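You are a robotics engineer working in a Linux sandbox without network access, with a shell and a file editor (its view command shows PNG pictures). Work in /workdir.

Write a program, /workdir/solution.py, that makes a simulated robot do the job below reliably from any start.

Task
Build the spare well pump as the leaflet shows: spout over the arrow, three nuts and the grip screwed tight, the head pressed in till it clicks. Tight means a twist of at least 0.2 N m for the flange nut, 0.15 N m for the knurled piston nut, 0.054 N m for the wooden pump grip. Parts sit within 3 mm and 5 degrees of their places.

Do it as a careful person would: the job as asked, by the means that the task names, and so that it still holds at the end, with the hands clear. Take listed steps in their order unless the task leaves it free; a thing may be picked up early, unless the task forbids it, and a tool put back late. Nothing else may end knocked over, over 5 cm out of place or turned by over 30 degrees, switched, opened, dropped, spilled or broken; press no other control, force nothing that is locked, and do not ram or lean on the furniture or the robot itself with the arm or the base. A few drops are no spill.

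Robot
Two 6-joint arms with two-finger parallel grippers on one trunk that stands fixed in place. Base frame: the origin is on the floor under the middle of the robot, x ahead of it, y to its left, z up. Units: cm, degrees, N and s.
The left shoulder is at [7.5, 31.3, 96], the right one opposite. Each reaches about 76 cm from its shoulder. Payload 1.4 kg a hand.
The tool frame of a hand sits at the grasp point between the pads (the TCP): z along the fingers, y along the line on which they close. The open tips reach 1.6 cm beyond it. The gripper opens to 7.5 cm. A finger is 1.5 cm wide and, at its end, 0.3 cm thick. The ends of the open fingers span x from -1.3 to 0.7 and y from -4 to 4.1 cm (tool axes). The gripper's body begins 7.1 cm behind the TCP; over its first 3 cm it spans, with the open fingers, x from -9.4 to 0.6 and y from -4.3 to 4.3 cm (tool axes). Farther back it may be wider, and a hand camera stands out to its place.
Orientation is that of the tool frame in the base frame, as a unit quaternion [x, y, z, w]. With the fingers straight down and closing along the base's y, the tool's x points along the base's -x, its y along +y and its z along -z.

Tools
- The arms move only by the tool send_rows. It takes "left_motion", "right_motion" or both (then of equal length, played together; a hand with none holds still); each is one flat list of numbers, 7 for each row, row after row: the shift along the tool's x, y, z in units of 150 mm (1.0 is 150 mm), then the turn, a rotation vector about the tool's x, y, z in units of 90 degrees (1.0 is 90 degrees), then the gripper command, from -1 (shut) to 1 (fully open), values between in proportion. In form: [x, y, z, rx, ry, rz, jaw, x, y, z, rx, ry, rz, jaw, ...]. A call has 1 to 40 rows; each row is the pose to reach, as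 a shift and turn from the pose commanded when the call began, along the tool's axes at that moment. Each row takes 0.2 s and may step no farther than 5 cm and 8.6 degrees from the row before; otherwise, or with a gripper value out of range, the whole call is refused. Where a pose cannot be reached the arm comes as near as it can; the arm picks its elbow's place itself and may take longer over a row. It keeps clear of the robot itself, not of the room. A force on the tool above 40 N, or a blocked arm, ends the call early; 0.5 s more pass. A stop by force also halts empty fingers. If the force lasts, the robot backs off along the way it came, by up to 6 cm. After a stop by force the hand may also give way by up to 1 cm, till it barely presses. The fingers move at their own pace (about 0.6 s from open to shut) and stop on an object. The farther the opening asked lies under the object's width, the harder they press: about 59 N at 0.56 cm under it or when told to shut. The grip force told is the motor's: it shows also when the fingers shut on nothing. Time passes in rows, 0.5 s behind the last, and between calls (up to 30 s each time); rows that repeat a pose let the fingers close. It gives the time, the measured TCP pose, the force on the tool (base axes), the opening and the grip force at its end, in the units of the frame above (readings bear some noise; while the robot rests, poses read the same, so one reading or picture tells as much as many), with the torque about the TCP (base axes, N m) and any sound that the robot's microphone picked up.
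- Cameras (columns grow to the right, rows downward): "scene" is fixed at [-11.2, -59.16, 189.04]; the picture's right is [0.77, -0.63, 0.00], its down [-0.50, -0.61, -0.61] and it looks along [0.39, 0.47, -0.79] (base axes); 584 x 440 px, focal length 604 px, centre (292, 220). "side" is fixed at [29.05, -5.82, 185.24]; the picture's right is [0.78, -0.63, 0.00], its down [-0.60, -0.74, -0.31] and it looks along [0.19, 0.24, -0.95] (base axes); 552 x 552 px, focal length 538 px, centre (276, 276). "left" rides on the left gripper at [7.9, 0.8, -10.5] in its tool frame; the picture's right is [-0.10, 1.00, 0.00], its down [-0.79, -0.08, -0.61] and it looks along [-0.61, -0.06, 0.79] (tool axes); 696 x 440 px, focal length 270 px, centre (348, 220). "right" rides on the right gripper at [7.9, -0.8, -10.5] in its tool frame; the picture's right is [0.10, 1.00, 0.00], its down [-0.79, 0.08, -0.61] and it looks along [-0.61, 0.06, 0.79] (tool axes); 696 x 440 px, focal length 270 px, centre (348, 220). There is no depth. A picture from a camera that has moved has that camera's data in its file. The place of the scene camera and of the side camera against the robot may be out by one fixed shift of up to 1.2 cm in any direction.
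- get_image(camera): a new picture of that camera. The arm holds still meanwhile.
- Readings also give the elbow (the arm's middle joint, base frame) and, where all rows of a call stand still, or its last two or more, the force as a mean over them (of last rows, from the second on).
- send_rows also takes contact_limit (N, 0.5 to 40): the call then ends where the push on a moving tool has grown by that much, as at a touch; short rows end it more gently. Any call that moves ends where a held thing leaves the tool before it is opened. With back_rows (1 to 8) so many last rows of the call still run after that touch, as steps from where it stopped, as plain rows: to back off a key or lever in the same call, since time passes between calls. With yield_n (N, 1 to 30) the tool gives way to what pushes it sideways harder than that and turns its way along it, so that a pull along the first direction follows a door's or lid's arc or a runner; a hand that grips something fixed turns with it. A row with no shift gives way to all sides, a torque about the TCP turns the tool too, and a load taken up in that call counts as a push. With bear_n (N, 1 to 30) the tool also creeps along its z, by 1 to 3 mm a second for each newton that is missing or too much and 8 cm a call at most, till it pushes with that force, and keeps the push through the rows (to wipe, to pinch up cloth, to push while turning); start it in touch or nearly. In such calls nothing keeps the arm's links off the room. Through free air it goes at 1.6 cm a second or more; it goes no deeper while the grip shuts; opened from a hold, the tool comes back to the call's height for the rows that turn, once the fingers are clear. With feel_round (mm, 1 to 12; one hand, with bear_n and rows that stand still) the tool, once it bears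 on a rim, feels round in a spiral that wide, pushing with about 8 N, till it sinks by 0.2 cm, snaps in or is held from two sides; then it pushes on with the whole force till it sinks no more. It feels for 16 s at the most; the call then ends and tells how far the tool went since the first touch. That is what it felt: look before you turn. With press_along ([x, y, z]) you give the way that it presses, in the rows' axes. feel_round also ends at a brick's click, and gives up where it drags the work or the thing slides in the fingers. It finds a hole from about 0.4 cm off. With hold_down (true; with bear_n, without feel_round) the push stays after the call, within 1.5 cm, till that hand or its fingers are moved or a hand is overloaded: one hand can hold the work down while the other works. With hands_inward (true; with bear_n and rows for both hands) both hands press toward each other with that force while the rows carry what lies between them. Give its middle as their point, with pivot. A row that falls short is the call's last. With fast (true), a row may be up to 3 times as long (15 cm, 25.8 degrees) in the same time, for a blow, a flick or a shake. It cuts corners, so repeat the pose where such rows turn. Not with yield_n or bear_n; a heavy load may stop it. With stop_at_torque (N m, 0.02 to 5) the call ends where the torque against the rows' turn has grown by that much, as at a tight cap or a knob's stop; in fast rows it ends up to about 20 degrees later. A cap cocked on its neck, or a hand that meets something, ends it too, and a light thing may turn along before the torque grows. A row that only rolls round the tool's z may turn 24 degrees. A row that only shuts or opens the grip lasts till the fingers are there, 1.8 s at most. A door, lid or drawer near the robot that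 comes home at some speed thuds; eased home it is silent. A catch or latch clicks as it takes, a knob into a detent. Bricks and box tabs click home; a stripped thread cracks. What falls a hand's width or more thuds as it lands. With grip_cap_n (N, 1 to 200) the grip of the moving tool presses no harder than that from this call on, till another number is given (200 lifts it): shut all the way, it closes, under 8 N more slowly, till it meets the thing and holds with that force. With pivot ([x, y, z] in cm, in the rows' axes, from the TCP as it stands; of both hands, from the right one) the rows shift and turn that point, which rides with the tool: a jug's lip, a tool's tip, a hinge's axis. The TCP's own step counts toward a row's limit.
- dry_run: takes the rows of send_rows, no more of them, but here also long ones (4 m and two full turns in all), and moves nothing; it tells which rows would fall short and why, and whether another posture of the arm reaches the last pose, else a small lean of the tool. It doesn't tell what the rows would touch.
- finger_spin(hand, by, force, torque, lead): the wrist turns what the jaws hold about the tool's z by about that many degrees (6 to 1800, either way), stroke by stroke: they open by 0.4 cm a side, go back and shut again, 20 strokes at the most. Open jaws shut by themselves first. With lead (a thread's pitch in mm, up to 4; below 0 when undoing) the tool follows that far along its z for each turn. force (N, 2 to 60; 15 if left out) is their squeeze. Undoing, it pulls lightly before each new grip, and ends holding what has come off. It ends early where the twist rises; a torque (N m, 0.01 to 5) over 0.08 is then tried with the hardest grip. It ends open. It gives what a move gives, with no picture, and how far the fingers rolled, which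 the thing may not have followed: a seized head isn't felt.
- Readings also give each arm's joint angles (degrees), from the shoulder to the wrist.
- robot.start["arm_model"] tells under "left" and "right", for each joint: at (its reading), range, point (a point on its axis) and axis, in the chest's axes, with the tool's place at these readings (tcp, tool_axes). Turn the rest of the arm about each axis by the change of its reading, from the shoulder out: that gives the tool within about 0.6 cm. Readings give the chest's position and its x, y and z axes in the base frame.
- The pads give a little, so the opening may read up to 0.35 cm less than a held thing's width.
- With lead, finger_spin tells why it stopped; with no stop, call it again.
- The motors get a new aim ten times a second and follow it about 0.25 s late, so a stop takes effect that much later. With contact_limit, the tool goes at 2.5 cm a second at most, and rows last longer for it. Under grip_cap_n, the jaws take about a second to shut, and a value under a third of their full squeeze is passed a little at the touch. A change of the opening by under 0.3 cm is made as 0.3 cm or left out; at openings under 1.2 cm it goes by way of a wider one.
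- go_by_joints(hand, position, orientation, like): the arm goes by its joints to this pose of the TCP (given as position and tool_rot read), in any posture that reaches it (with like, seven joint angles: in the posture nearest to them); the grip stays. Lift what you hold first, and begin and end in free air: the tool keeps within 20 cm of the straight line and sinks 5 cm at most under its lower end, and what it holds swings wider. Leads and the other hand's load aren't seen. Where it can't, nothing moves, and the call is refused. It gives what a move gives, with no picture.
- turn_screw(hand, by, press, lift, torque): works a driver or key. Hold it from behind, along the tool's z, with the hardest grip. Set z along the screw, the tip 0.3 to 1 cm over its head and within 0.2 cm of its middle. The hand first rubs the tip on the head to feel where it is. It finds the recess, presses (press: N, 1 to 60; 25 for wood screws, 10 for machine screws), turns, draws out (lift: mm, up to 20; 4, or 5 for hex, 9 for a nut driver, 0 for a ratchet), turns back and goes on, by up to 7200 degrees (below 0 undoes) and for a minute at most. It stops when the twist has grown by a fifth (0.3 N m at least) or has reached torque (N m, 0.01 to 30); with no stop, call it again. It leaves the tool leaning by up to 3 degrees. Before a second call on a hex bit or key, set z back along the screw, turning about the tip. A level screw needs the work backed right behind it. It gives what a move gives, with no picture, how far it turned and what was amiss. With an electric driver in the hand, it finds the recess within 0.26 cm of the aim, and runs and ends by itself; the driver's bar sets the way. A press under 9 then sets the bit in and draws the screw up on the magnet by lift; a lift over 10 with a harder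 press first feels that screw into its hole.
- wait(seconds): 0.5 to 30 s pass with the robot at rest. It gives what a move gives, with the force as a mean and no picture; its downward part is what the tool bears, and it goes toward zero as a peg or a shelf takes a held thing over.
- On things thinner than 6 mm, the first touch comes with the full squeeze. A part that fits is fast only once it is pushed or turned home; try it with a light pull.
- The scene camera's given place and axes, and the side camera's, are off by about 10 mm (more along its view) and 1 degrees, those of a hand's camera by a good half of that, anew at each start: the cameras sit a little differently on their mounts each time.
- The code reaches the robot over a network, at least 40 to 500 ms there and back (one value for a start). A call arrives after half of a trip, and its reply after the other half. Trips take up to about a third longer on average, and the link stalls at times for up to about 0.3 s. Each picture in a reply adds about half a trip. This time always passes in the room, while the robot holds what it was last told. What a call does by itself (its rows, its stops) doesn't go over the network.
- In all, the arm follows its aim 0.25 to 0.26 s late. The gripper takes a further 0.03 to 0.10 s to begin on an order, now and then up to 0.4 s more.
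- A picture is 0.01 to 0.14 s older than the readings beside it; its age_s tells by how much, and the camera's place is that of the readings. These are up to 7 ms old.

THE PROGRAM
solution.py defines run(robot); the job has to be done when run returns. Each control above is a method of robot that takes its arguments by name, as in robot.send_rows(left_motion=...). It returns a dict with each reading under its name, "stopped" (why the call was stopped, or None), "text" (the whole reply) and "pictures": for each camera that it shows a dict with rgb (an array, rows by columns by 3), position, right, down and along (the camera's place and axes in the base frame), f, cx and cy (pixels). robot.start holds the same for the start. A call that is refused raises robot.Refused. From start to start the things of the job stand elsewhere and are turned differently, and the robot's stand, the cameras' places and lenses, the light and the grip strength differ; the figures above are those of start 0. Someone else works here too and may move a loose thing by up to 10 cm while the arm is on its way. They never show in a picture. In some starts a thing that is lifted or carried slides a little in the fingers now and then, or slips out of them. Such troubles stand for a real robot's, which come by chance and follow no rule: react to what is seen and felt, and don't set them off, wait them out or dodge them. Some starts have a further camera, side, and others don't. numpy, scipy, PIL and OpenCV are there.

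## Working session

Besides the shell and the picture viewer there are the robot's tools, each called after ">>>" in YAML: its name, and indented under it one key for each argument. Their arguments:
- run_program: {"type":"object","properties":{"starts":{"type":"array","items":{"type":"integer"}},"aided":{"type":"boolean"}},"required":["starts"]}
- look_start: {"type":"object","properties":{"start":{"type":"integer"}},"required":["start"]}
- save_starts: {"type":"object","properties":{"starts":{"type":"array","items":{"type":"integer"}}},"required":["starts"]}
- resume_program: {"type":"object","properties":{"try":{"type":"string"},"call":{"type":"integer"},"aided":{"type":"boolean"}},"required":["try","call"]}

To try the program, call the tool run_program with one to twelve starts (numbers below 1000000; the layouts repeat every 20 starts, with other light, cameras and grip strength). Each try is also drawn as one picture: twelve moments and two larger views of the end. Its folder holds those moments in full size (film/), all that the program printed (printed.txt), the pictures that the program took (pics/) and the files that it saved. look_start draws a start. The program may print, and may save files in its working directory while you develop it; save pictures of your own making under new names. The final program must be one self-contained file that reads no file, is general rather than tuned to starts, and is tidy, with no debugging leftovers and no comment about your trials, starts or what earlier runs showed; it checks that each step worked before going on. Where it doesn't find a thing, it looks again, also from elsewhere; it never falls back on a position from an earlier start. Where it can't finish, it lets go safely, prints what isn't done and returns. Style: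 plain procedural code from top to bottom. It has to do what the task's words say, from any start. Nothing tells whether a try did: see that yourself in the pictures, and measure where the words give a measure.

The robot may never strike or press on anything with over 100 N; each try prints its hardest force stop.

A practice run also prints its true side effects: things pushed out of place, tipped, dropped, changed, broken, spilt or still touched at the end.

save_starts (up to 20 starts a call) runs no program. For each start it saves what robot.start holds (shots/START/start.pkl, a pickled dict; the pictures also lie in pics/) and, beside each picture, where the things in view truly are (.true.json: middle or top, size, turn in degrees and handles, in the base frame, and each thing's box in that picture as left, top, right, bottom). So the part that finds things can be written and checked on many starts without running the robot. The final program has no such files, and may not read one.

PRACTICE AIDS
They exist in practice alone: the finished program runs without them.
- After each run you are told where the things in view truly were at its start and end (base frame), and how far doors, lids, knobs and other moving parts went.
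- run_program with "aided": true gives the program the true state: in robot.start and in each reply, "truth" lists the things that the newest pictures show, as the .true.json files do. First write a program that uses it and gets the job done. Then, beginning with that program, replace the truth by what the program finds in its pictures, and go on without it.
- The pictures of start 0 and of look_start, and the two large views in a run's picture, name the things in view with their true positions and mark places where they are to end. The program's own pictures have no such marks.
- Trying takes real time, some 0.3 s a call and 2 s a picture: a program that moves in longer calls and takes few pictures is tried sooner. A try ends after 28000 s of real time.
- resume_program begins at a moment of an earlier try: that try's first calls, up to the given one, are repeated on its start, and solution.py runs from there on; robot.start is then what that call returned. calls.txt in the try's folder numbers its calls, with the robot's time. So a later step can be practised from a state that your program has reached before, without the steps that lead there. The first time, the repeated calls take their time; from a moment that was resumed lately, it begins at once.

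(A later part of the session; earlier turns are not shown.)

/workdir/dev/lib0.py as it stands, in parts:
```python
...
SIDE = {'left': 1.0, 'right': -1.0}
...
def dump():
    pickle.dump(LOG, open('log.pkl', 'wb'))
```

View /workdir/v/a.png

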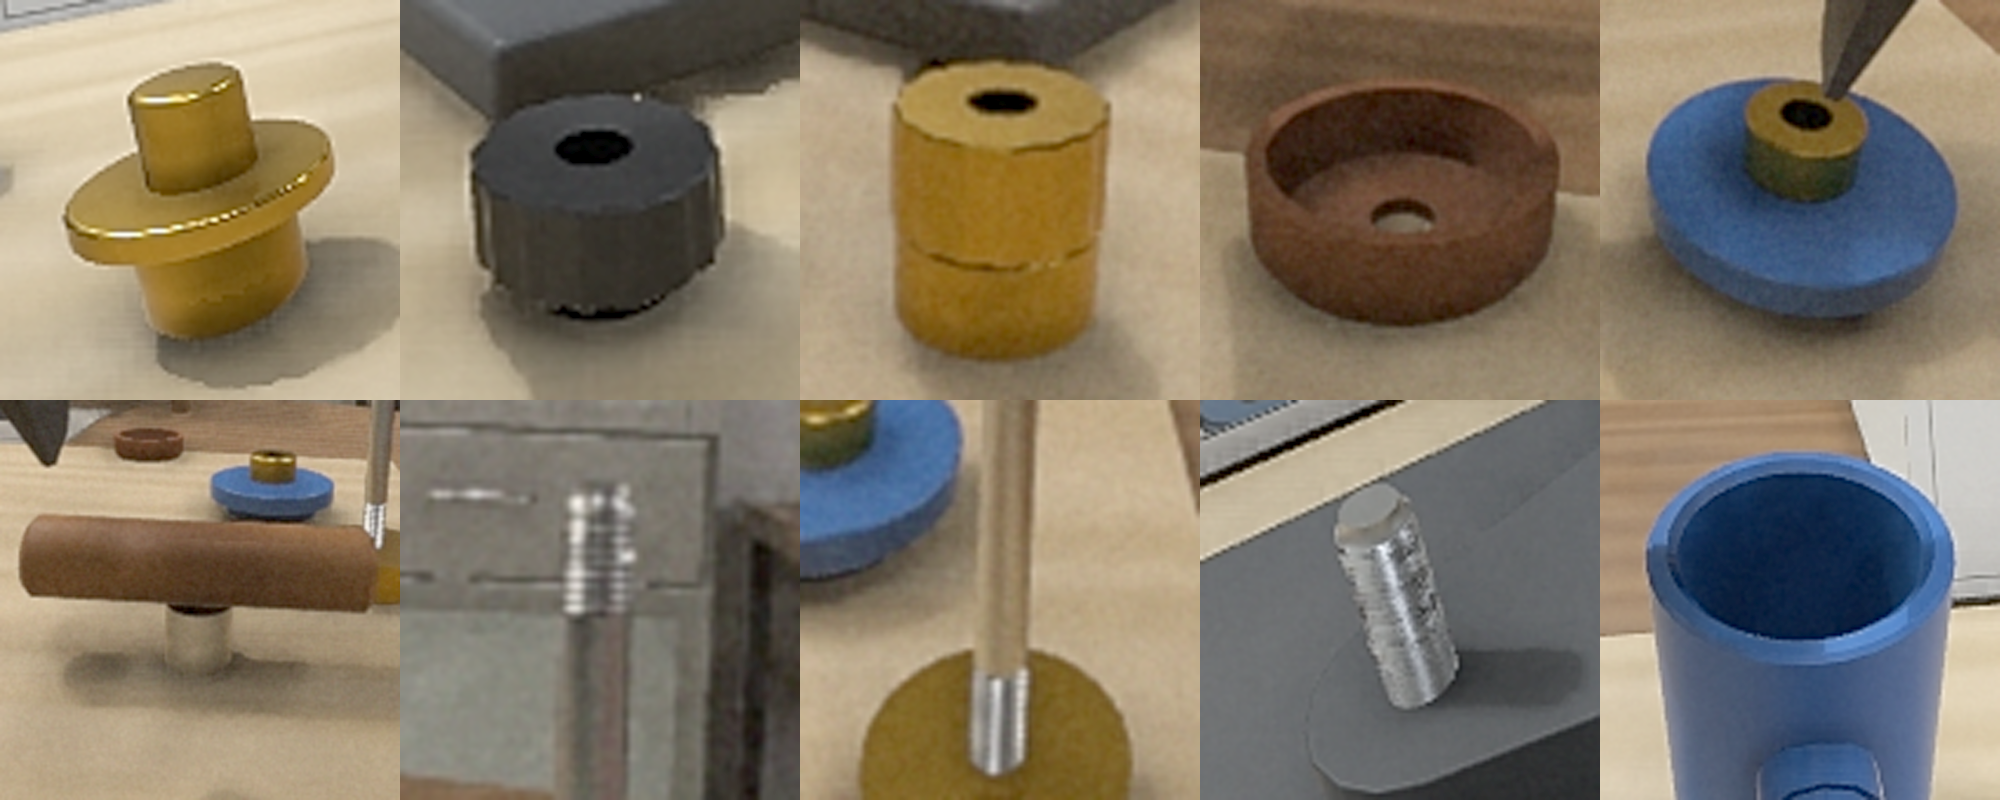

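```bash
cd /workdir; cat > dev/geo.py <<'EOF'
import numpy as np, cv2
from scipy.spatial.transform import Rotation as Rot
from scipy.spatial import ConvexHull
def unit(v):
    v = np.asarray(v, float)
    return v / np.maximum(np.linalg.norm(v, axis=-1, keepdims=True), 1e-12)
def pose(p=(0, 0, 0), R=np.eye(3)):
    T = np.eye(4); T[:3, :3] = R; T[:3, 3] = p
    return T
def spin(axis, degrees):
    return Rot.from_rotvec(np.asarray(axis, float) * degrees, degrees=True).as_matrix()
def apply(T, points):
    return np.asarray(points, float) @ T[:3, :3].T + T[:3, 3]
def circle(r, z, x=0.0, y=0.0, n=36):
    a = np.arange(n) * 2 * np.pi / n
    return np.c_[x + r * np.cos(a), y + r * np.sin(a), np.full(n, float(z))]
def outline(points, z):
    return np.c_[np.array(points, float), np.full(len(points), float(z))]
def loft(low, high, kind, frame=np.eye(4), rims=(True, True)):
    low, high = apply(frame, low), apply(frame, high)
    nxt = np.roll(np.arange(len(low)), -1)
    side = unit(np.cross(low[nxt] + high[nxt] - low - high, high + high[nxt] - low - low[nxt]))
    up = np.tile(frame[:3, 2], (len(low), 1))
    normals = np.vstack([side, -up[:1], up[:1]])
    offsets = (normals @ np.vstack([low, high]).T).max(1)
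    crease = (side * side[nxt]).sum(1) < 0.9
    edges = [(low[nxt], high[nxt], side, side[nxt], crease)]
    edges += [(r, r[nxt], side, n, np.ones(len(low), bool)) for r, n, use in ((low, -up, rims[0]), (high, up, rims[1])) if use]
    return dict(planes=np.c_[normals, offsets], points=np.vstack([low, high]), kind=kind, edges=[np.concatenate(c) for c in zip(*edges)])
def tube(r, z0, z1, kind, x=0.0, y=0.0, top=None, **more):
    return loft(circle(r, z0, x, y), circle(r if top is None else top, z1, x, y), kind, **more)
def slab(points, z0, z1, kind, **more):
    return loft(outline(points, z0), outline(points, z1), kind, **more)
def mark(line, facing=1.0):
    up = np.tile([0, 0, facing], (len(line), 1))
    return dict(planes=None, kind=-1, edges=[line, np.roll(line, -1, 0), up, up, np.ones(len(line), bool)])
def model(pieces, spacing):
    cols = [[] for _ in range(6)]
    for piece in pieces:
        a, b, n1, n2, sharp = piece['edges']
        count = np.ceil(np.linalg.norm(b - a, axis=1) / spacing - 0.013).astype(int).clip(1)
        i = np.repeat(np.arange(len(a)), count)
        t = (np.arange(len(i)) - np.repeat(np.cumsum(count) - count, count) + 0.5) / count[i]
        for col, v in zip(cols, (a[i] + (b - a)[i] * t[:, None], unit(b - a)[i], n1[i], n2[i], sharp[i], np.full(len(i), piece['kind']))):
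            col.append(v)
    m = dict(zip(('at', 'along', 'n1', 'n2', 'sharp', 'kind'), map(np.concatenate, cols)))
    m['solids'] = [p for p in pieces if p['planes'] is not None]
    return m
def hidden(eye, points, bodies, slack=0.03):
    out = np.zeros(len(points), bool)
    for m, T in bodies:
        back = np.linalg.inv(T)
        e, d = apply(back, eye), apply(back, points) - apply(back, eye)
        ray = unit(d)
        for s in m['solids']:
            mid = s['points'].mean(0) - e
            reach = np.linalg.norm(s['points'] - e - mid, axis=1).max()
            near = np.nonzero(~out & (mid @ mid - (ray @ mid) ** 2 < reach ** 2))[0]
            if len(near):
                room = s['planes'][:, 3] - slack - s['planes'][:, :3] @ e
                slope = d[near] @ s['planes'][:, :3].T
                t = room / np.where(np.abs(slope) < 1e-9, 1e-9, slope)
                enter = np.where(slope < 0, t, 0).max(1)
                leave = np.where(slope >= 0, t, 1).min(1)
                out[near] = enter < np.minimum(leave, 1)
    return out
def project(view, points):
    c = (np.asarray(points, float) - view['T'][:3, 3]) @ view['T'][:3, :3]
    return c[..., :2] / np.maximum(c[..., 2:], 0.5) * view['f'] + view['centre'], c[..., 2]
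def contour(view, m, T, bodies):
    eye = view['T'][:3, 3]
    look = apply(np.linalg.inv(T), eye) - m['at']
    f1, f2 = (look * m['n1']).sum(1) > 0, (look * m['n2']).sum(1) > 0
    idx = np.nonzero((f1 != f2) | (f1 & m['sharp']))[0]
    X = apply(T, m['at'][idx])
    uv, depth = project(view, X)
    ok = (depth > 2) & (uv > 3).all(1) & (uv < 2 * view['centre'] - 3).all(1)
    ok[ok] = ~hidden(eye, X[ok], bodies)
    if 'mask' in view:
        ok[ok] = ~view['mask'][uv[ok, 1].astype(int), uv[ok, 0].astype(int)]
    idx, X, uv, depth = idx[ok], X[ok], uv[ok], depth[ok]
    t = project(view, X + 0.01 * m['along'][idx] @ T[:3, :3].T)[0] - uv
    normal = unit(np.c_[-t[:, 1], t[:, 0]])
    outward = project(view, X + 0.01 * (m['n1'] + m['n2'])[idx] @ T[:3, :3].T)[0] - uv
    normal *= np.where((normal * outward).sum(1) < 0, -1, 1)[:, None]
    return dict(idx=idx, X=X, uv=uv, depth=depth, normal=normal, rim=(f1 != f2)[idx], kind=m['kind'][idx])
def profiles(image, c, reach):
    s = np.arange(-reach, reach + 1.0)
    side = np.c_[-c['normal'][:, 1], c['normal'][:, 0]]
    total = 0
    for k in (-1.2, 0, 1.2):
        at = (c['uv'] + k * side)[:, None] + s[:, None] * c['normal'][:, None]
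        at = at.astype(np.float32)
        total = total + cv2.remap(image, at[..., 0], at[..., 1], cv2.INTER_LINEAR, borderMode=cv2.BORDER_REPLICATE)
    return total / 3
def edge_shift(view, c, sigma):
    reach = int(2.2 * sigma + 3)
    p = profiles(view['tone'], c, reach)
    g = np.linalg.norm(p[:, 2:] - p[:, :-2], axis=2)
    s = np.arange(1 - reach, reach)
    peak = (g[:, 1:-1] >= g[:, 2:]) & (g[:, 1:-1] > g[:, :-2])
    k = (np.sqrt(g[:, 1:-1]) * peak * np.exp(-0.5 * (s[1:-1] / (1.5 * sigma)) ** 2)).argmax(1) + 1
    i = np.arange(len(k))
    a, b, d = g[i, k - 1], g[i, k], g[i, k + 1]
    fine = (0.5 * (a - d) / np.minimum(a - 2 * b + d, -1e-6)).clip(-0.5, 0.5)
    return s[k] + fine, (b / 0.08).clip(0, 1) ** 2 * peak[i, k - 1]
def pixel_gradient(view, c):
    n, R = c['normal'], view['T'][:3, :3]
    g = np.c_[n, -(n * (c['uv'] - view['centre'])).sum(1) / view['f']] * (view['f'] / c['depth'])[:, None]
    return g @ R.T
EOF
cat > dev/dims.py <<'EOF'
from geo import *
WOOD,DARK,BLUE,BRASS,LEATHER,HANDLE,STEEL=range(7)
D0=dict(pl=10.,pw=6.,ph=1.4,fh=3.4,fw=3.0,fe=1.4,fs=6.5,fr=0.4,ft=6.4,fhole=1.0,ax0=3.8,ax1=5.6,aw=1.0,ir=0.8,iz=2.3,il=7.8,
 gw=3.0,ge=1.4,gh=1.8,gs=0.52,ga=1.3,fa=1.3,
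 br=2.6,bi=2.3,bt=0.6,bs=0.5,bh=12.5,sz=8.8,sr=0.9,sx=7.4,sl=5.5,
 p0=0.95,pz1=1.5,pz2=1.9,p1=1.55,p2=0.7,pz3=3.3,
 n0=0.9,nz=0.5,n1=1.33,nh=1.6,ni=0.42,
 k0=1.2,kz=1.2,k1=1.24,kh=2.6,ki=0.42,
 s0=2.15,sh=1.4,si=1.85,
 d0=2.05,dh=1.2,rr=0.4,rh=16.5,
 h0=2.15,hz1=1.0,hz2=1.6,h1=2.9,h2=1.0,hh=2.8,hi=0.45,
 tr=1.1,tl=4.5,tz=2.8,so=0.7)
def diamond(w,e,s,ang):
    a=np.linspace(-ang,ang,11)
    end=np.c_[-e*np.sin(a),s+e*np.cos(a)]
    return np.vstack([[w,0],end,[-w,0],-end])
def models(D):
    g=type('G',(),D)
    M={}
    M['board']=model([slab([(16,-42),(16,42),(-16,42),(-16,-42)],-1.2,0,WOOD,rims=(False,True))],1.0)
    ALONGX=pose(R=spin([0,1,0],90))
    M['foot']=model([slab([(g.pw,-g.pl),(g.pw,g.pl),(-g.pw,g.pl),(-g.pw,-g.pl)],0,g.ph,DARK),slab(diamond(g.fw,g.fe,g.fs,g.fa),g.ph,g.fh,DARK),
        tube(g.fr,g.fh,g.ft-0.1,STEEL,y=g.fs),tube(g.fr,g.fh,g.ft-0.1,STEEL,y=-g.fs),mark(circle(g.fhole,g.fh)),mark(outline([(g.ax0,g.aw),(g.ax0,-g.aw),(g.ax1,0)],g.ph)),
        tube(g.ir,-g.il,-2.5,DARK,x=-g.iz,frame=ALONGX,rims=(True,False))],0.3)
    M['gasket']=model([slab(diamond(g.gw,g.ge,g.fs,g.ga),0,0.3,DARK),mark(circle(g.gh,0.3)),mark(circle(g.gs,0.3,y=g.fs,n=16)),mark(circle(g.gs,0.3,y=-g.fs,n=16))],0.3)
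    M['barrel']=model([slab(diamond(g.gw,g.ge,g.fs,g.ga),0,g.bt,BLUE),tube(g.br,g.bt,g.bh,BLUE),mark(circle(g.bi,g.bh)),mark(circle(g.bs,g.bt,y=g.fs,n=16)),mark(circle(g.bs,g.bt,y=-g.fs,n=16)),
        tube(g.sr,2.3,6.2,BLUE,x=-g.sz,frame=ALONGX,rims=(False,False)),tube(g.sr,g.sl,7.6,BLUE,x=g.sx,rims=(True,False))],0.3)
    M['poppet']=model([tube(g.p0,0,g.pz1,BRASS,rims=(True,False)),tube(g.p1,g.pz1,g.pz2,BRASS),tube(g.p2,g.pz2,g.pz3,BRASS)],0.2)
    M['nut']=model([tube(g.n0,0,g.nz,DARK,rims=(True,False)),tube(g.n1,g.nz,g.nh,DARK),mark(circle(g.ni,g.nh,n=16))],0.2)
    M['knurl']=model([tube(g.k0,0,g.kz,BRASS,rims=(True,False)),tube(g.k1,g.kz,g.kh,BRASS),mark(circle(g.ki,g.kh,n=16))],0.2)
    M['seal']=model([tube(g.s0,0,g.sh,LEATHER),mark(circle(g.si,g.sh))],0.2)
    M['piston']=model([tube(g.d0,0,g.dh,BRASS),tube(g.rr,g.dh,g.rh,STEEL)],0.3)
    M['head']=model([tube(g.h0,0,g.hz1,BLUE,rims=(True,False)),tube(g.h1,g.hz1,g.hz2,BLUE),tube(g.h2,g.hz2,g.hh,BRASS),mark(circle(g.hi,g.hh,n=16))],0.2)
    M['grip']=model([tube(g.so,0,g.tz-1,STEEL,rims=(True,False)),tube(g.tr,-g.tl,g.tl,HANDLE,y=-g.tz,frame=pose(R=spin([1,0,0],-90)))],0.2)
    return M
def draw(v,objs,M,k=2):
    im=cv2.resize(v['rgb'][:,:,::-1],None,fx=k,fy=k,interpolation=cv2.INTER_CUBIC)
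    bodies=[(M[n],T) for n,T in objs]
    for n,T in objs:
        c=contour(v,M[n],T,bodies)
        for u in c['uv']: cv2.circle(im,tuple(((u+0.5)*k-0.5).round().astype(int)),0 if k<3 else 1,(0,255,0),-1)
    return im[::-1,::-1].copy()
EOF
cat > dev/fitdims.py <<'EOF'
import pickle,sys,os
from dims import *
np.set_printoptions(precision=2, suppress=True, linewidth=180)
V,_=pickle.load(open('../runs/005_start1/sfm.pkl','rb'))
Z=lambda a: spin([0,0,1],a)
objs=[('board',pose([47,2,73.2])),('foot',pose([52.7,2,73.2],Z(180))),('gasket',pose([37,31,74.0],Z(180))),('barrel',pose([53.05,31,73.2],Z(180))),('poppet',pose([46.6,19.7,73.2])),('nut',pose([43.6,12.4,73.2])),('nut',pose([36.2,2.9,73.2])),
 ('knurl',pose([41.3,-11,73.2])),('seal',pose([61.3,-24.3,73.2])),('piston',pose([43.6,-35.5,73.2])),('head',pose([51,-32,73.2])),('grip',pose([38,-30,73.2]))]
for h in ('left','right'):
    st=np.array([cv2.cvtColor(v['rgb'],cv2.COLOR_RGB2GRAY) for v in V if v['h']==h])
    m=(np.percentile(st,90,axis=0)<100).astype(np.uint8); m[:150]=0
    m=cv2.dilate(cv2.morphologyEx(m,cv2.MORPH_CLOSE,np.ones((15,15))),np.ones((7,7)))>0
    for v in V:
        if v['h']==h: v['mask']=m
for i,v in enumerate(V):
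    if i in (9,14,23):
        j={9:8,14:13,23:24}[i]; v['Rt']=V[j]['Rt']@V[j]['R'].T@v['R']; v['Ct']=v['c']+V[j]['Ct']-V[j]['c']
    v['T']=pose(v['Ct'],v['Rt']); v['centre']=np.array([v['cx'],v['cy']])-0.5
    v['tone']=cv2.GaussianBlur(np.sqrt(v['rgb'].astype(np.float32)/255),(0,0),0.6)
D=dict(D0); keys=list(D)
if os.path.exists('dims.pkl') and len(sys.argv)>1:
    D1,Ts,objs=pickle.load(open('dims.pkl','rb')); D.update({k:D1[k] for k in D if k in D1})
    for v,T in zip(V,Ts): v['T']=T
nv,no,nd=len(V),len(objs),len(keys)
o0=[T.copy() for n,T in objs]
for it,sg in enumerate([3,2,2,1.5,1,1,1] if len(sys.argv)>1 else [10,10,8,8,6,6,4,4,3,3,2,2,2,1.5,1.5,1,1,1]):
    M=models(D); usedim=sg<=3
    dM={}
    if usedim:
        for ki,k in enumerate(keys):
            M2=models({**D,k:D[k]+1e-5})
            for n in M:
                if M2[n]['at'].shape==M[n]['at'].shape and np.abs(M2[n]['at']-M[n]['at']).max()>1e-9: dM.setdefault(n,[]).append((ki,(M2[n]['at']-M[n]['at'])/1e-5))
    N=6*nv+6*no+nd; H=np.zeros((N,N)); b=np.zeros(N); bodies=[(M[n],T) for n,T in objs]; allr=[]
    for i,v in enumerate(V):
        for j,(n,T) in enumerate(objs):
            c=contour(v,M[n],T,bodies)
            if len(c['X'])<8: continue
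            s,w=edge_shift(v,c,sg); g=pixel_gradient(v,c)
            w=w/(1+(s/(0.6*sg))**2)**2*np.minimum(1,(18/c['depth']))*(3 if n=='board' else 1)
            J=[-g,-np.cross(c['X']-v['T'][:3,3],g),g,np.cross(c['X']-T[:3,3],g)]; cols=list(range(6*i,6*i+6))+list(range(6*nv+6*j,6*nv+6*j+6))
            for ki,d in dM.get(n,[]): J.append(((d[c['idx']]@T[:3,:3].T)*g).sum(1)[:,None]); cols.append(6*nv+6*no+ki)
            J=np.hstack(J); H[np.ix_(cols,cols)]+=J.T@(J*w[:,None]); b[cols]+=J.T@(w*s); allr.append(np.abs(s))
    pr=np.r_[np.tile([1,1,1,400,400,400],nv),np.concatenate([[1e8]*6 if n=='board' else [1e5 if not usedim else 100]*2+[1e8,1e8,1e8,1e6] for n,T in objs]),np.full(nd,100.)]
    b[-nd:]+=10*np.array([D0[k]-D[k] for k in keys])
    dx=np.linalg.solve(H+np.diag(pr),b)*1.3
    for i,v in enumerate(V): d=dx[6*i:6*i+6]; v['T']=pose(v['T'][:3,3]+d[:3],Rot.from_rotvec(d[3:]).as_matrix()@v['T'][:3,:3])
    for j,(n,T) in enumerate(objs): d=dx[6*nv+6*j:6*nv+6*j+6]; objs[j]=(n,pose(T[:3,3]+d[:3],Rot.from_rotvec(d[3:]).as_matrix()@T[:3,:3]))
    for ki,k in enumerate(keys): D[k]+=dx[6*nv+6*no+ki]
    print(it,sg,np.median(np.concatenate(allr)).round(2),end='; ')
print();print({k:round(float(x),2) for k,x in D.items()})
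for n,T in objs: print(n,T[:3,3],end='; ')
pickle.dump((D,[v['T'] for v in V],objs),open('dims.pkl','wb'))
M=models(D)
for k,sel in enumerate(([0,8,10,16],[13,15,27,30],[18,25,29,17])):
    t=[draw(V[i],objs,M,2)[150:,200:1200] for i in sel]
    cv2.imwrite(f'../v/a{k}.png',np.vstack([np.hstack(t[:2]),np.hstack(t[2:])]))
EOF
cd dev; time python3 fitdims.py
```

```text
0 10 3.5; 1 10 1.83; 2 8 1.15; 3 8 1.04; 4 6 0.91; 5 6 0.89; 6 4 0.78; 7 4 0.75; 8 3 0.69; 9 3 0.35; 10 2 0.29; 11 2 0.27; 12 2 0.26; 13 1.5 0.26; 14 1.5 0.25; 15 1 0.24; 16 1 0.24; 17 1 0.24; 
{'pl': 9.96, 'pw': 6.15, 'ph': 1.46, 'fh': 3.53, 'fw': 3.08, 'fe': 1.27, 'fs': 6.62, 'fr': 0.3, 'ft': 6.47, 'fhole': 1.06, 'ax0': 3.45, 'ax1': 5.52, 'aw': 1.28, 'ir': 0.93, 'iz': 2.54, 'il': 7.5, 'gw': 3.09, 'ge': 1.28, 'gh': 1.9, 'gs': 0.54, 'ga': 1.31, 'fa': 1.33, 'br': 2.78, 'bi': 2.24, 'bt': 0.75, 'bs': 0.51, 'bh': 12.45, 'sz': 8.9, 'sr': 0.9, 'sx': 7.29, 'sl': 5.6, 'p0': 0.86, 'pz1': 1.55, 'pz2': 1.95, 'p1': 1.52, 'p2': 0.63, 'pz3': 3.22, 'n0': 0.79, 'nz': 0.51, 'n1': 1.31, 'nh': 1.56, 'ni': 0.39, 'k0': 1.17, 'kz': 1.07, 'k1': 1.19, 'kh': 2.57, 'ki': 0.36, 's0': 2.05, 'sh': 1.24, 'si': 2.05, 'd0': 2.03, 'dh': 1.4, 'rr': 0.39, 'rh': 16.31, 'h0': 2.08, 'hz1': 0.79, 'hz2': 1.52, 'h1': 2.87, 'h2': 1.03, 'hh': 2.74, 'hi': 0.43, 'tr': 1.07, 'tl': 4.42, 'tz': 2.81, 'so': 0.86}
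board [47.   2.  73.2]; foot [53.08  2.   73.2 ]; gasket [37.01 31.1  74.  ]; barrel [53.07 31.09 73.2 ]; poppet [46.67 19.77 73.2 ]; nut [43.65 12.44 73.2 ]; nut [36.21  2.89 73.2 ]; knurl [ 41.32 -11.07  73.2 ]; seal [ 61.31 -24.42  73.2 ]; piston [ 43.6  -35.59  73.2 ]; head [ 51.01 -32.1   73.2 ]; grip [ 37.99 -30.14  73.2 ]; 
real	0m15.156s
user	0m14.981s
sys	0m0.300s
```

View /workdir/v/a0.png

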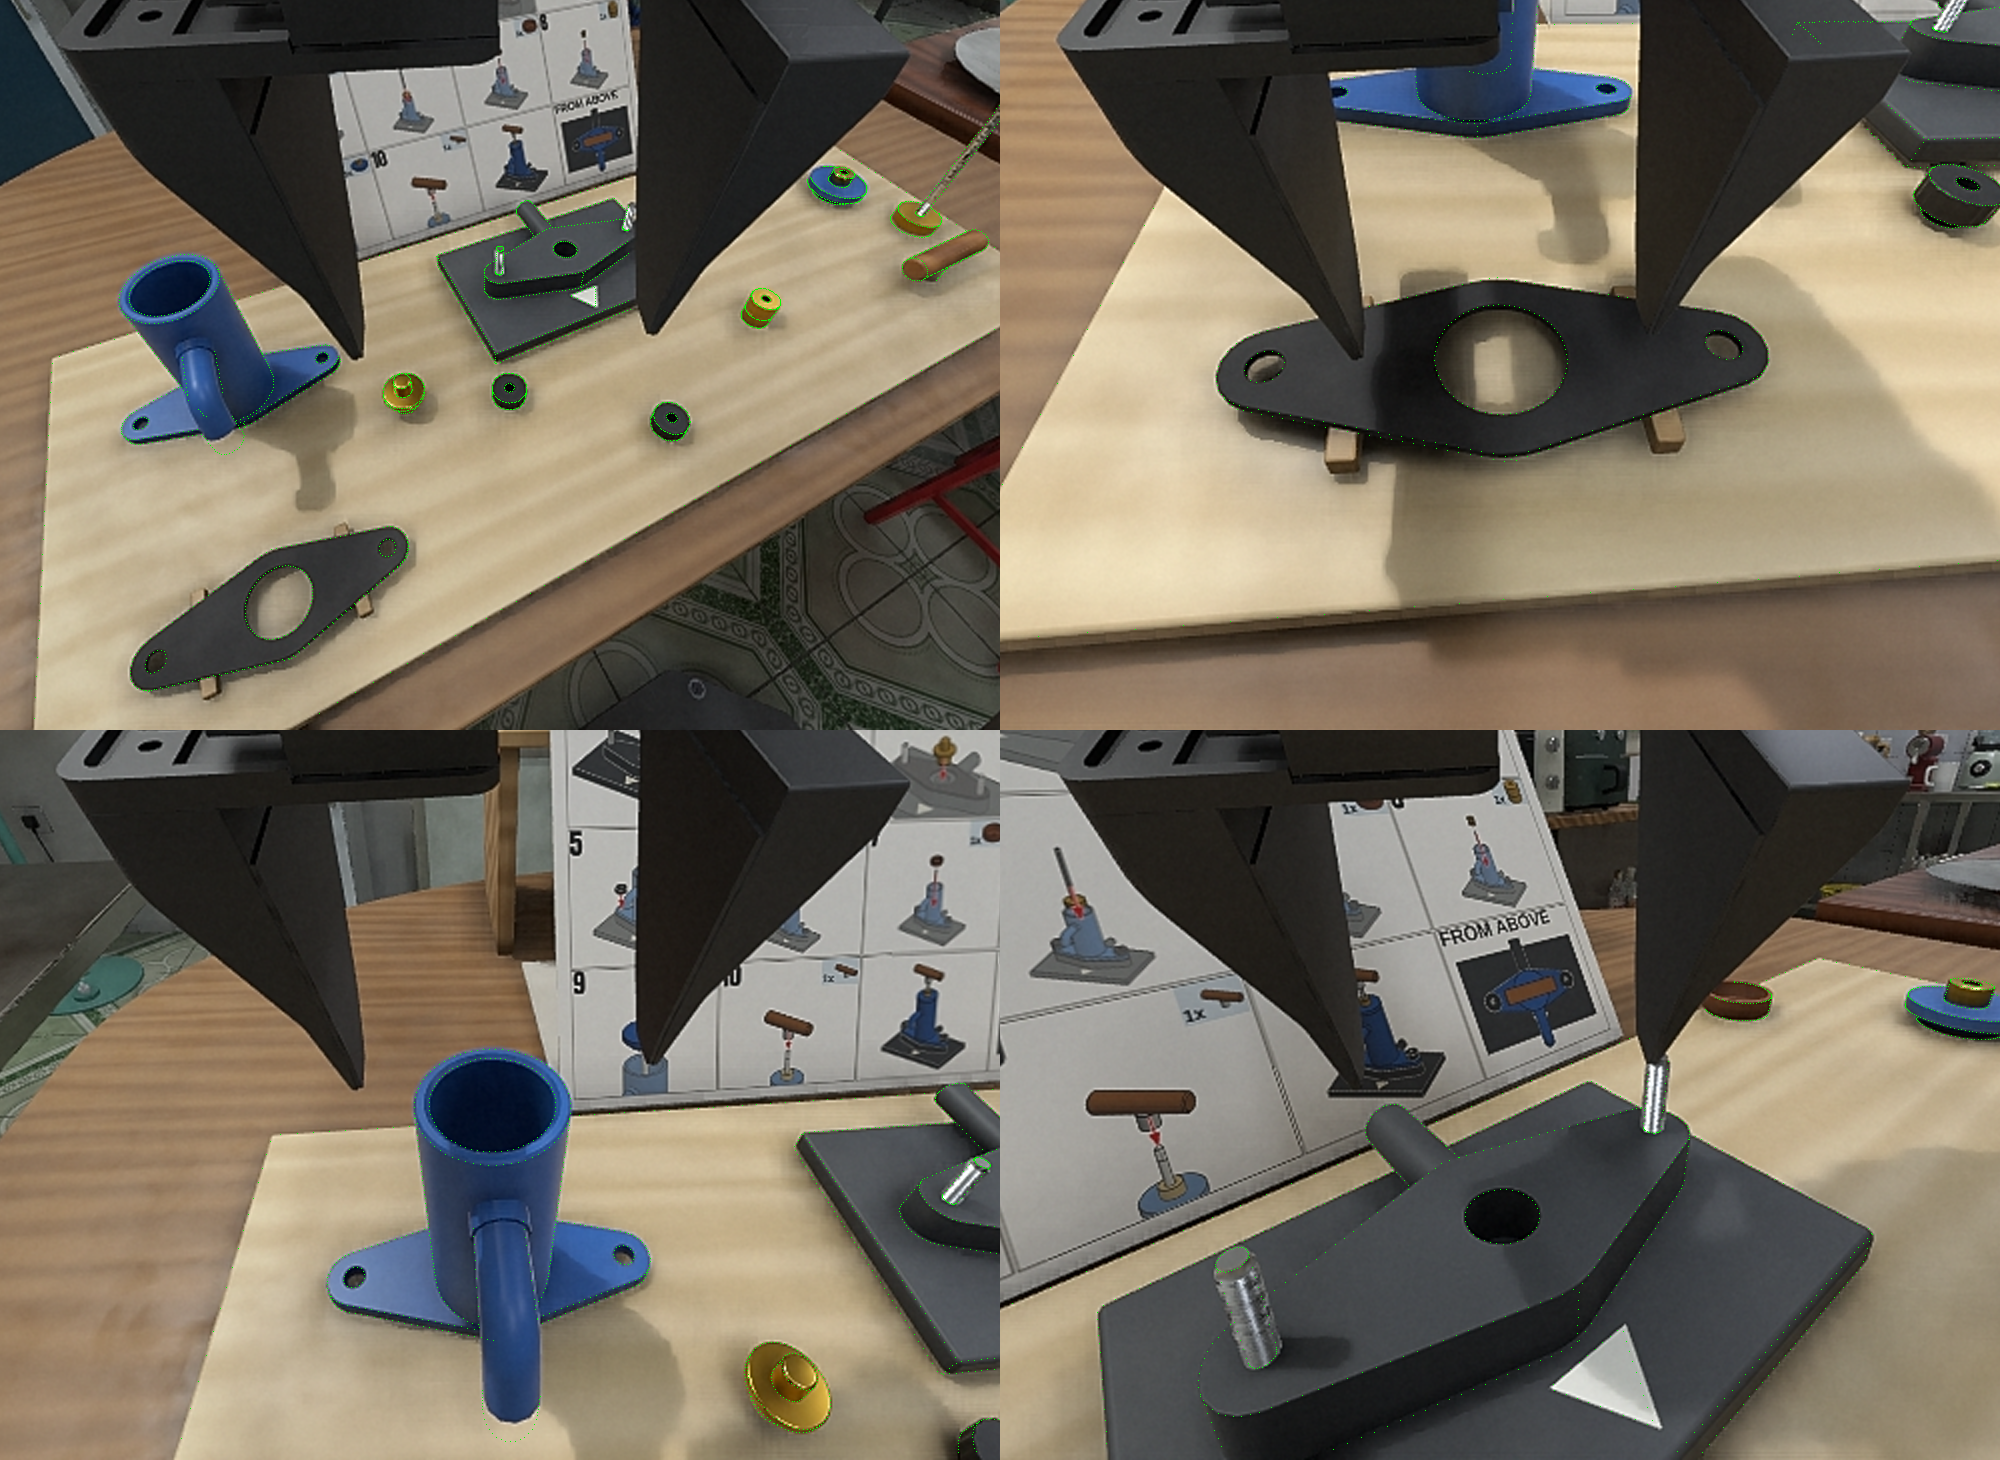

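```bash
cd /workdir/dev; python3 - <<'EOF'
import pickle,re
s=open('dims.py').read()
s=s.replace("slab([(16,-42),(16,42),(-16,42),(-16,-42)]","slab([(15.9,-41.9),(15.9,41.9),(-15.9,41.9),(-15.9,-41.9)]").replace("g.sl,7.6","g.sl,8.6")
open('dims.py','w').write(s)
D,T,o=pickle.load(open('dims.pkl','rb')); D.update(sz=9.9,sl=7.0,si=1.85,s0=2.12,sh=1.38,fr=0.38); pickle.dump((D,T,o),open('dims.pkl','wb'))
EOF
python3 fitdims.py again
cat > armerr.py <<'EOF'
import pickle,sys
from dims import *
from scipy.optimize import least_squares
np.set_printoptions(precision=2, suppress=True, linewidth=180)
sys.path.insert(0,'.')
from lib0 import ik,SIDE
V,_=pickle.load(open('../runs/005_start1/sfm.pkl','rb'))
D,Ts,objs=pickle.load(open('dims.pkl','rb'))
def chain(h,a):
    T=pose([6,30*SIDE[h],96]); ax=[]
    for off,axis,ang in (((0,0,0),(0,0,1),a[0]),((2,0,0),(0,1,0),a[1]),((0,0,26.4),(0,1,0),a[2]-90),((24.5,0,6),(0,1,0),a[3]-90),((0,0,-7.4),(1,0,0),a[4]),((0,0,0),(0,0,1),a[5])):
        T=T@pose(off,spin(axis,ang)); ax.append((T[:3,3],T[:3,:3]@axis))
    return T@pose((-4.4,0,-16.63),np.diag([-1,1,-1.])),ax
def angles(h,q):
    s=SIDE[h]; return np.array([-s*q[0],q[1],q[3],q[4],s*(q[5]-90),s*q[6]])
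def grav(h,a):
    T,ax=chain(h,a)
    ms=[(1,1.4,(ax[1][0]+ax[2][0])/2),(2,1.0,(ax[2][0]+ax[3][0])/2),(3,0.45,ax[4][0]),(4,0.4,ax[4][0]),(5,0.8,apply(T,[-4,0,-9]))]
    return np.array([sum(np.cross(p-ax[j][0],[0,0,-9.81*m])@ax[j][1] for k,m,p in ms if k>=j)/100 for j in range(6)])
for h in ('left','right'):
    I=[i for i,v in enumerate(V) if v['h']==h]
    A=[];Mn=[]
    for i in I:
        v=V[i]; r=v['last']; Tt=pose(r[h+'_position'],Rot.from_quat(r[h+'_tool_rot']).as_matrix()); a=angles(h,r[h+'_joint angles']); A.append(a)
        Mn.append(np.linalg.inv(Tt)@pose(v['c'],v['R']))
    M0=pose(np.mean([m[:3,3] for m in Mn],0),Rot.from_matrix([m[:3,:3] for m in Mn]).mean().as_matrix())
    print(h,M0[:3,3].round(3).tolist(),M0[:3,:3].T.round(4).tolist(),np.std([m[:3,3] for m in Mn],0),'fk',np.std([chain(h,a)[0][:3,3]-V[i]['last'][h+'_position'] for a,i in zip(A,I)],0))
    G=[grav(h,a) for a in A]
    def res(x,mode):
        out=[]
        for a,g,i in zip(A,G,I):
            Tn=chain(h,a)[0]
            T=chain(h,a+x[:6]+x[12:18]*g*(mode>0)+x[24:30]*np.tanh(g/0.05)*(mode>2))[0]
            if mode>1: T=pose(x[18:21],Rot.from_rotvec(x[21:24],degrees=True).as_matrix())@T
            T=T@np.linalg.inv(Tn)@pose(V[i]['c'],V[i]['R'])@pose(x[6:9],Rot.from_rotvec(x[9:12],degrees=True).as_matrix())
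            out.append(np.r_[Ts[i][:3,3]-T[:3,3],Rot.from_matrix(Ts[i][:3,:3]@T[:3,:3].T).as_rotvec(degrees=True)])
        return np.array(out)
    for mode in (0,1,2,3):
        f=least_squares(lambda x:np.r_[(res(x,mode)/[.05,.05,.05,.15,.15,.15]).ravel(),x/np.r_[[2]*6,[.6]*6,[1]*6,[.3]*3,[.3]*3,[.3]*6]],np.zeros(30),loss='soft_l1')
        x=f.x; print(mode,'rms',res(x,mode).std(0),'off',x[:6],'mount',x[6:12],'flex',x[12:18],'base',x[18:24],'lash',x[24:])
    print(np.c_[res(f.x,3),np.array(G)])
EOF
python3 armerr.py
```

```text
0 3 0.32; 1 2 0.27; 2 2 0.26; 3 1.5 0.25; 4 1 0.24; 5 1 0.23; 6 1 0.23; 
{'pl': 9.93, 'pw': 6.12, 'ph': 1.43, 'fh': 3.5, 'fw': 3.06, 'fe': 1.26, 'fs': 6.6, 'fr': 0.31, 'ft': 6.43, 'fhole': 1.05, 'ax0': 3.43, 'ax1': 5.5, 'aw': 1.28, 'ir': 0.92, 'iz': 2.5, 'il': 7.48, 'gw': 3.08, 'ge': 1.27, 'gh': 1.9, 'gs': 0.54, 'ga': 1.31, 'fa': 1.33, 'br': 2.77, 'bi': 2.22, 'bt': 0.74, 'bs': 0.51, 'bh': 12.4, 'sz': 9.55, 'sr': 0.92, 'sx': 7.13, 'sl': 7.18, 'p0': 0.86, 'pz1': 1.54, 'pz2': 1.94, 'p1': 1.51, 'p2': 0.62, 'pz3': 3.21, 'n0': 0.78, 'nz': 0.51, 'n1': 1.3, 'nh': 1.55, 'ni': 0.39, 'k0': 1.17, 'kz': 1.06, 'k1': 1.19, 'kh': 2.56, 'ki': 0.36, 's0': 2.04, 'sh': 1.22, 'si': 2.03, 'd0': 2.02, 'dh': 1.38, 'rr': 0.39, 'rh': 16.29, 'h0': 2.1, 'hz1': 0.77, 'hz2': 1.5, 'h1': 2.87, 'h2': 1.03, 'hh': 2.71, 'hi': 0.43, 'tr': 1.07, 'tl': 4.41, 'tz': 2.76, 'so': 0.86}
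board [47.   2.  73.2]; foot [53.09  2.03 73.2 ]; gasket [37.08 31.03 74.  ]; barrel [53.07 31.02 73.2 ]; poppet [46.7  19.74 73.2 ]; nut [43.69 12.44 73.2 ]; nut [36.27  2.92 73.2 ]; knurl [ 41.37 -11.01  73.2 ]; seal [ 61.27 -24.3   73.2 ]; piston [ 43.66 -35.49  73.2 ]; head [ 51.04 -32.    73.2 ]; grip [ 38.07 -30.05  73.2 ]; left [8.007, 0.729, -10.46] [[-0.0978, 0.9952, 0.0001], [-0.7869, -0.0773, -0.6122], [-0.6093, -0.06, 0.7907]] [0.03 0.04 0.03] fk [0.02 0.02 0.03]
0 rms [0.15 0.27 0.24 0.17 0.28 0.12] off [ 0.3  -1.87  2.33 -3.64 -1.68 -1.05] mount [ 0.15 -0.35 -0.5  -0.49 -0.08 -0.06] flex [0. 0. 0. 0. 0. 0.] base [0. 0. 0. 0. 0. 0.] lash [0. 0. 0. 0. 0. 0.]
1 rms [0.12 0.26 0.17 0.14 0.24 0.12] off [ 0.31 -3.32  2.02 -3.66 -1.67 -1.05] mount [ 0.16 -0.27 -0.38 -0.68 -0.09 -0.05] flex [0.   0.13 0.11 0.39 0.38 0.01] base [0. 0. 0. 0. 0. 0.] lash [0. 0. 0. 0. 0. 0.]
2 rms [0.05 0.06 0.05 0.04 0.17 0.11] off [ 0.32  0.13 -0.16 -3.82 -1.89 -1.1 ] mount [ 0.24 -0.13 -0.21 -0.27 -0.03 -0.01] flex [0.   0.04 0.09 0.34 1.02 0.02] base [-0.13  0.2   0.33 -0.03 -0.59  0.09] lash [0. 0. 0. 0. 0. 0.]
3 rms [0.05 0.06 0.05 0.04 0.17 0.11] off [ 0.33  0.14 -0.13 -3.85 -1.89 -1.1 ] mount [ 0.23 -0.13 -0.23 -0.23 -0.04 -0.01] flex [-0.    0.04  0.08  0.3   0.31  0.02] base [-0.12  0.2   0.33 -0.03 -0.6   0.08] lash [-0.    0.   -0.    0.03  0.14  0.03]
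[[-0.04 -0.   -0.05 -0.01  0.12  0.03  0.    7.32  5.25 -0.04  0.    0.  ]
 [ 0.06  0.03  0.04 -0.01  0.4   0.19  0.    6.85  5.27 -0.03 -0.02  0.  ]
 [-0.05 -0.    0.01  0.05  0.14 -0.12  0.    6.85  5.27 -0.03  0.02  0.  ]
 [-0.1  -0.05 -0.01  0.04  0.01  0.04  0.    9.79  5.55  0.23 -0.16  0.01]
 [ 0.01  0.06  0.05  0.    0.14  0.15  0.    9.77  5.55  0.23  0.16 -0.01]
 [ 0.04 -0.01  0.08 -0.02  0.15 -0.08  0.   10.31  6.05  0.73  0.   -0.  ]
 [ 0.03  0.02 -0.12 -0.02 -0.28  0.17  0.    7.39  4.64 -0.5   0.   -0.  ]
 [-0.02 -0.1  -0.08  0.04 -0.29 -0.04  0.   10.11  4.47 -0.64  0.   -0.  ]
 [-0.03 -0.05 -0.    0.05 -0.01 -0.01  0.    8.68  3.9  -0.03 -0.    0.  ]
 [ 0.02 -0.06  0.03  0.11 -0.08 -0.09  0.    5.51  3.72  0.86 -0.    0.  ]
 [ 0.06  0.06  0.04  0.01  0.08  0.18  0.   11.2   5.6   0.28  0.   -0.  ]
 [ 0.02  0.08  0.02 -0.01  0.05  0.13  0.   11.14  5.84  0.58 -0.    0.  ]
 [ 0.02 -0.01 -0.   -0.01  0.03 -0.1   0.    9.77  5.42  0.28  0.   -0.  ]
 [-0.02 -0.06 -0.04  0.01 -0.09 -0.13  0.   10.84  4.93  0.28  0.   -0.  ]
 [-0.05 -0.    0.01  0.06  0.11 -0.11  0.   11.69  4.74 -0.03 -0.    0.  ]
 [ 0.03  0.1  -0.07  0.02 -0.11  0.02  0.    8.74  4.43  1.   -0.    0.  ]
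 [ 0.03  0.12 -0.01 -0.05  0.01  0.05  0.   13.25  5.97  0.74 -0.    0.  ]
 [-0.1  -0.05  0.02 -0.02 -0.28 -0.1   0.   10.84  5.65  1.25 -0.    0.  ]]
right [7.796, -0.782, -10.449] [[0.0972, 0.9953, 0.0003], [-0.7871, 0.077, -0.6119], [-0.6091, 0.0593, 0.7909]] [0.03 0.06 0.04] fk [0.03 0.02 0.02]
0 rms [0.18 0.16 0.22 0.27 0.77 0.2 ] off [-0.17 -0.41  0.73 -1.3   1.   -1.14] mount [-0.45 -0.62  0.2   0.24 -0.44 -0.13] flex [0. 0. 0. 0. 0. 0.] base [0. 0. 0. 0. 0. 0.] lash [0. 0. 0. 0. 0. 0.]
1 rms [0.15 0.15 0.14 0.23 0.93 0.2 ] off [-0.28 -1.68  1.13 -1.25  0.97 -1.05] mount [-0.4  -0.51  0.39  0.2  -0.42 -0.13] flex [-0.    0.1   0.01  0.05  1.05  0.02] base [0. 0. 0. 0. 0. 0.] lash [0. 0. 0. 0. 0. 0.]
2 rms [0.14 0.1  0.15 0.14 0.84 0.19] off [-0.36  0.19 -0.05 -1.26  1.17 -1.07] mount [-0.38 -0.47  0.41  0.32 -0.47 -0.1 ] flex [-0.    0.04  0.05  0.11  1.09 -0.02] base [ 0.49 -0.27 -0.04 -0.   -0.58  0.11] lash [0. 0. 0. 0. 0. 0.]
3 rms [0.14 0.11 0.15 0.13 0.84 0.19] off [-0.36  0.19 -0.04 -1.29  1.16 -1.06] mount [-0.38 -0.47  0.41  0.35 -0.47 -0.1 ] flex [-0.    0.04  0.05  0.09  0.2  -0.03] base [ 0.47 -0.27 -0.03 -0.01 -0.57  0.11] lash [ 0.    0.   -0.    0.01  0.17 -0.05]
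[[ 0.02  0.04  0.    0.1   0.02  0.05  0.    6.36  5.27 -0.03  0.    0.  ]
 [-0.01 -0.   -0.04 -0.04  0.   -0.25  0.    5.96  5.28 -0.03  0.02  0.  ]
 [-0.03 -0.    0.02  0.06 -0.01  0.15  0.    5.91  5.29 -0.02 -0.02 -0.  ]
 [-0.01 -0.    0.1  -0.14 -0.04 -0.28  0.    8.9   5.54  0.22 -0.16  0.01]
 [ 0.   -0.01 -0.01 -0.11 -0.02 -0.14  0.    8.89  5.54  0.22  0.16 -0.01]
 [ 0.    0.05  0.04 -0.08 -0.04  0.06  0.   11.25  4.7  -0.03  0.   -0.  ]
 [-0.   -0.01 -0.01 -0.14  0.02  0.15  0.    8.29  4.34  1.01  0.   -0.  ]
 [ 0.14 -0.09  0.01 -0.02  0.13 -0.02  0.   13.1   6.11  0.87 -0.    0.  ]
 [-0.51  0.34 -0.52 -0.38 -3.15 -0.48  0.   13.13  5.77  0.87  0.   -0.  ]
 [ 0.01 -0.01  0.07  0.04 -0.1   0.02  0.   10.86  5.14  0.55  0.06 -0.  ]
 [ 0.    0.01 -0.05  0.1  -0.11  0.06  0.    8.44  5.54  0.28  0.01 -0.  ]
 [ 0.03 -0.02 -0.03  0.12 -0.07  0.15  0.    4.76  5.82  1.25  0.   -0.  ]
 [-0.   -0.14  0.03  0.02  0.11  0.03  0.    4.35  4.07  1.13  0.   -0.  ]]
```

```bash
cd /workdir/dev; cat > armerr2.py <<'EOF'
exec(open('armerr.py').read().split("for h in ('left','right'):")[0])
def chain2(h,a,tr):
    T=pose([6,30*SIDE[h],96])@pose(tr[0])
    for k,(off,axis,ang) in enumerate((((0,0,0),(0,0,1),a[0]),((2,0,0),(0,1,0),a[1]),((0,0,26.4),(0,1,0),a[2]-90),((24.5,0,6),(0,1,0),a[3]-90),((0,0,-7.4),(1,0,0),a[4]),((0,0,0),(0,0,1),a[5]))):
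        T=T@pose(off,spin(axis,ang))@pose(tr[k+1])
    return T@pose((-4.4,0,-16.63),np.diag([-1,1,-1.]))
for h in ('left','right'):
    I=[i for i,v in enumerate(V) if v['h']==h and i!=26]
    A=[angles(h,V[i]['last'][h+'_joint angles']) for i in I]; G=[grav(h,a) for a in A]
    def res(x,mode):
        out=[]
        for a,g,i in zip(A,G,I):
            Tn=chain(h,a)[0]; tr=np.zeros((7,3))
            if mode<7: tr[mode]=x[18:21]
            T=chain2(h,a+x[:6]+x[12:18]*g,tr)
            if mode==7:
                T[:3,3]=chain2(h,a+x[:6]*[1,1,1,x[18],x[19],x[20]]+x[12:18]*g,tr)[:3,3]
            T=T@np.linalg.inv(Tn)@pose(V[i]['c'],V[i]['R'])@pose(x[6:9],Rot.from_rotvec(x[9:12],degrees=True).as_matrix())
            out.append(np.r_[Ts[i][:3,3]-T[:3,3],Rot.from_matrix(Ts[i][:3,:3]@T[:3,:3].T).as_rotvec(degrees=True)])
        return np.array(out)
    for mode in range(8):
        f=least_squares(lambda x:np.r_[(res(x,mode)/[.05,.05,.05,.15,.15,.15]).ravel(),x/np.r_[[3]*6,[.6]*6,[.5]*6,[2]*3]],np.zeros(21),loss='soft_l1')
        x=f.x; print(h,mode,round(f.cost,1),'rms',res(x,mode).std(0),'off',x[:6],'mount',x[6:12],'flex',x[12:18],'tr',x[18:21])
EOF
python3 armerr2.py
```

```text
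left 0 42.7 rms [0.06 0.07 0.05 0.11 0.16 0.12] off [ 0.55 -0.27 -0.39 -3.82 -1.73 -1.3 ] mount [ 0.18 -0.12 -0.21 -0.28 -0.09 -0.09] flex [0.   0.04 0.12 0.34 0.24 0.  ] tr [-1.22  0.19  0.42]
left 1 95.1 rms [0.08 0.25 0.05 0.12 0.16 0.12] off [ 0.35 -0.28 -0.37 -3.69 -1.68 -1.16] mount [ 0.31 -0.05 -0.14 -0.39 -0.06 -0.11] flex [-0.    0.04  0.11  0.31  0.18 -0.  ] tr [-1.3  -0.19  0.4 ]
left 2 139.1 rms [0.08 0.25 0.14 0.15 0.36 0.12] off [ 0.26 -1.38 -0.13 -3.25 -1.61 -1.05] mount [ 0.26  0.01 -0.38 -0.56 -0.11 -0.13] flex [-0.    0.22 -0.12  0.29  0.13 -0.  ] tr [-1.28 -0.09 -0.53]
left 3 143.5 rms [0.1  0.26 0.16 0.15 0.23 0.12] off [ 0.29 -2.62 -0.37 -1.33 -1.69 -1.08] mount [ 0.18 -0.22 -0.39 -0.68 -0.03 -0.06] flex [ 0.    0.12 -0.    0.44  0.13 -0.  ] tr [-0.08 -0.02 -1.02]
left 4 143.1 rms [0.11 0.24 0.18 0.12 0.21 0.12] off [ 0.35 -2.62  1.57 -3.95 -1.68 -1.13] mount [ 0.28  0.07 -0.4  -0.39 -0.08 -0.1 ] flex [-0.    0.1   0.12  0.37  0.13 -0.  ] tr [-0.46 -0.15 -0.04]
left 5 142.2 rms [0.12 0.24 0.18 0.12 0.2  0.12] off [ 0.39 -2.6   1.57 -3.96 -1.66 -1.18] mount [ 0.34 -0.1  -0.14 -0.39 -0.09 -0.12] flex [ 0.    0.1   0.12  0.36  0.12 -0.  ] tr [-0.49 -0.24  0.27]
left 6 150.8 rms [0.12 0.26 0.17 0.14 0.24 0.12] off [ 0.32 -3.34  2.04 -3.7  -1.7  -1.06] mount [ 0.01 -0.01 -0.03 -0.65 -0.06 -0.04] flex [0.   0.14 0.11 0.38 0.15 0.  ] tr [-0.4   0.19  0.13]
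left 7 143.6 rms [0.12 0.24 0.18 0.12 0.21 0.12] off [ 0.39 -2.65  1.6  -3.95 -1.65 -1.16] mount [ 0.37 -0.01 -0.29 -0.41 -0.11 -0.12] flex [-0.    0.1   0.12  0.36  0.13 -0.  ] tr [0.72 1.44 0.37]
right 0 31.2 rms [0.04 0.07 0.05 0.23 0.08 0.17] off [-0.28 -0.45  0.04 -1.3   1.01 -1.05] mount [-0.37 -0.46  0.41  0.43 -0.4  -0.11] flex [-0.    0.04  0.04  0.08  0.35 -0.  ] tr [-0.45 -0.22  0.01]
right 1 47.5 rms [0.05 0.14 0.05 0.23 0.09 0.17] off [-0.31 -0.68  0.27 -1.18  1.   -1.04] mount [-0.37 -0.44  0.46  0.37 -0.38 -0.13] flex [-0.    0.06  0.01  0.06  0.34  0.  ] tr [-0.45 -0.04 -0.01]
right 2 54.4 rms [0.05 0.14 0.06 0.23 0.19 0.16] off [-0.3  -0.62 -0.03 -1.09  1.01 -1.05] mount [-0.36 -0.44  0.41  0.25 -0.39 -0.14] flex [ 0.    0.12 -0.03  0.09  0.28  0.  ] tr [-0.58 -0.06 -0.14]
right 3 52.3 rms [0.05 0.15 0.06 0.22 0.12 0.16] off [-0.2  -1.18  0.14 -0.26  0.98 -1.14] mount [-0.35 -0.54  0.4   0.25 -0.39 -0.14] flex [-0.    0.08 -0.06  0.1   0.3   0.  ] tr [-0.07 -0.13 -0.44]
right 4 51.9 rms [0.05 0.14 0.08 0.22 0.12 0.17] off [-0.27 -1.3   0.92 -1.37  0.99 -1.08] mount [-0.4  -0.22  0.32  0.38 -0.38 -0.13] flex [ 0.    0.08 -0.    0.1   0.26 -0.  ] tr [-0.31 -0.03 -0.19]
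right 5 51.9 rms [0.05 0.14 0.08 0.23 0.11 0.17] off [-0.37 -1.28  0.88 -1.4   0.98 -1.  ] mount [-0.41 -0.02  0.03  0.4  -0.34 -0.13] flex [-0.    0.08  0.01  0.1   0.34  0.  ] tr [-0.31  0.04 -0.53]
right 6 56.7 rms [0.06 0.14 0.06 0.23 0.17 0.16] off [-0.33 -1.81  1.27 -1.22  1.01 -1.12] mount [-0.04 -0.05  0.03  0.22 -0.33 -0.21] flex [ 0.    0.11 -0.01  0.09  0.34  0.01] tr [-0.07 -0.39 -0.6 ]
right 7 52.6 rms [0.06 0.14 0.07 0.24 0.11 0.17] off [-0.41 -1.27  0.86 -1.41  0.96 -1.02] mount [-0.32 -0.37  0.49  0.41 -0.29 -0.15] flex [-0.    0.08  0.01  0.1   0.36  0.01] tr [ 0.48  1.25 -0.32]
```

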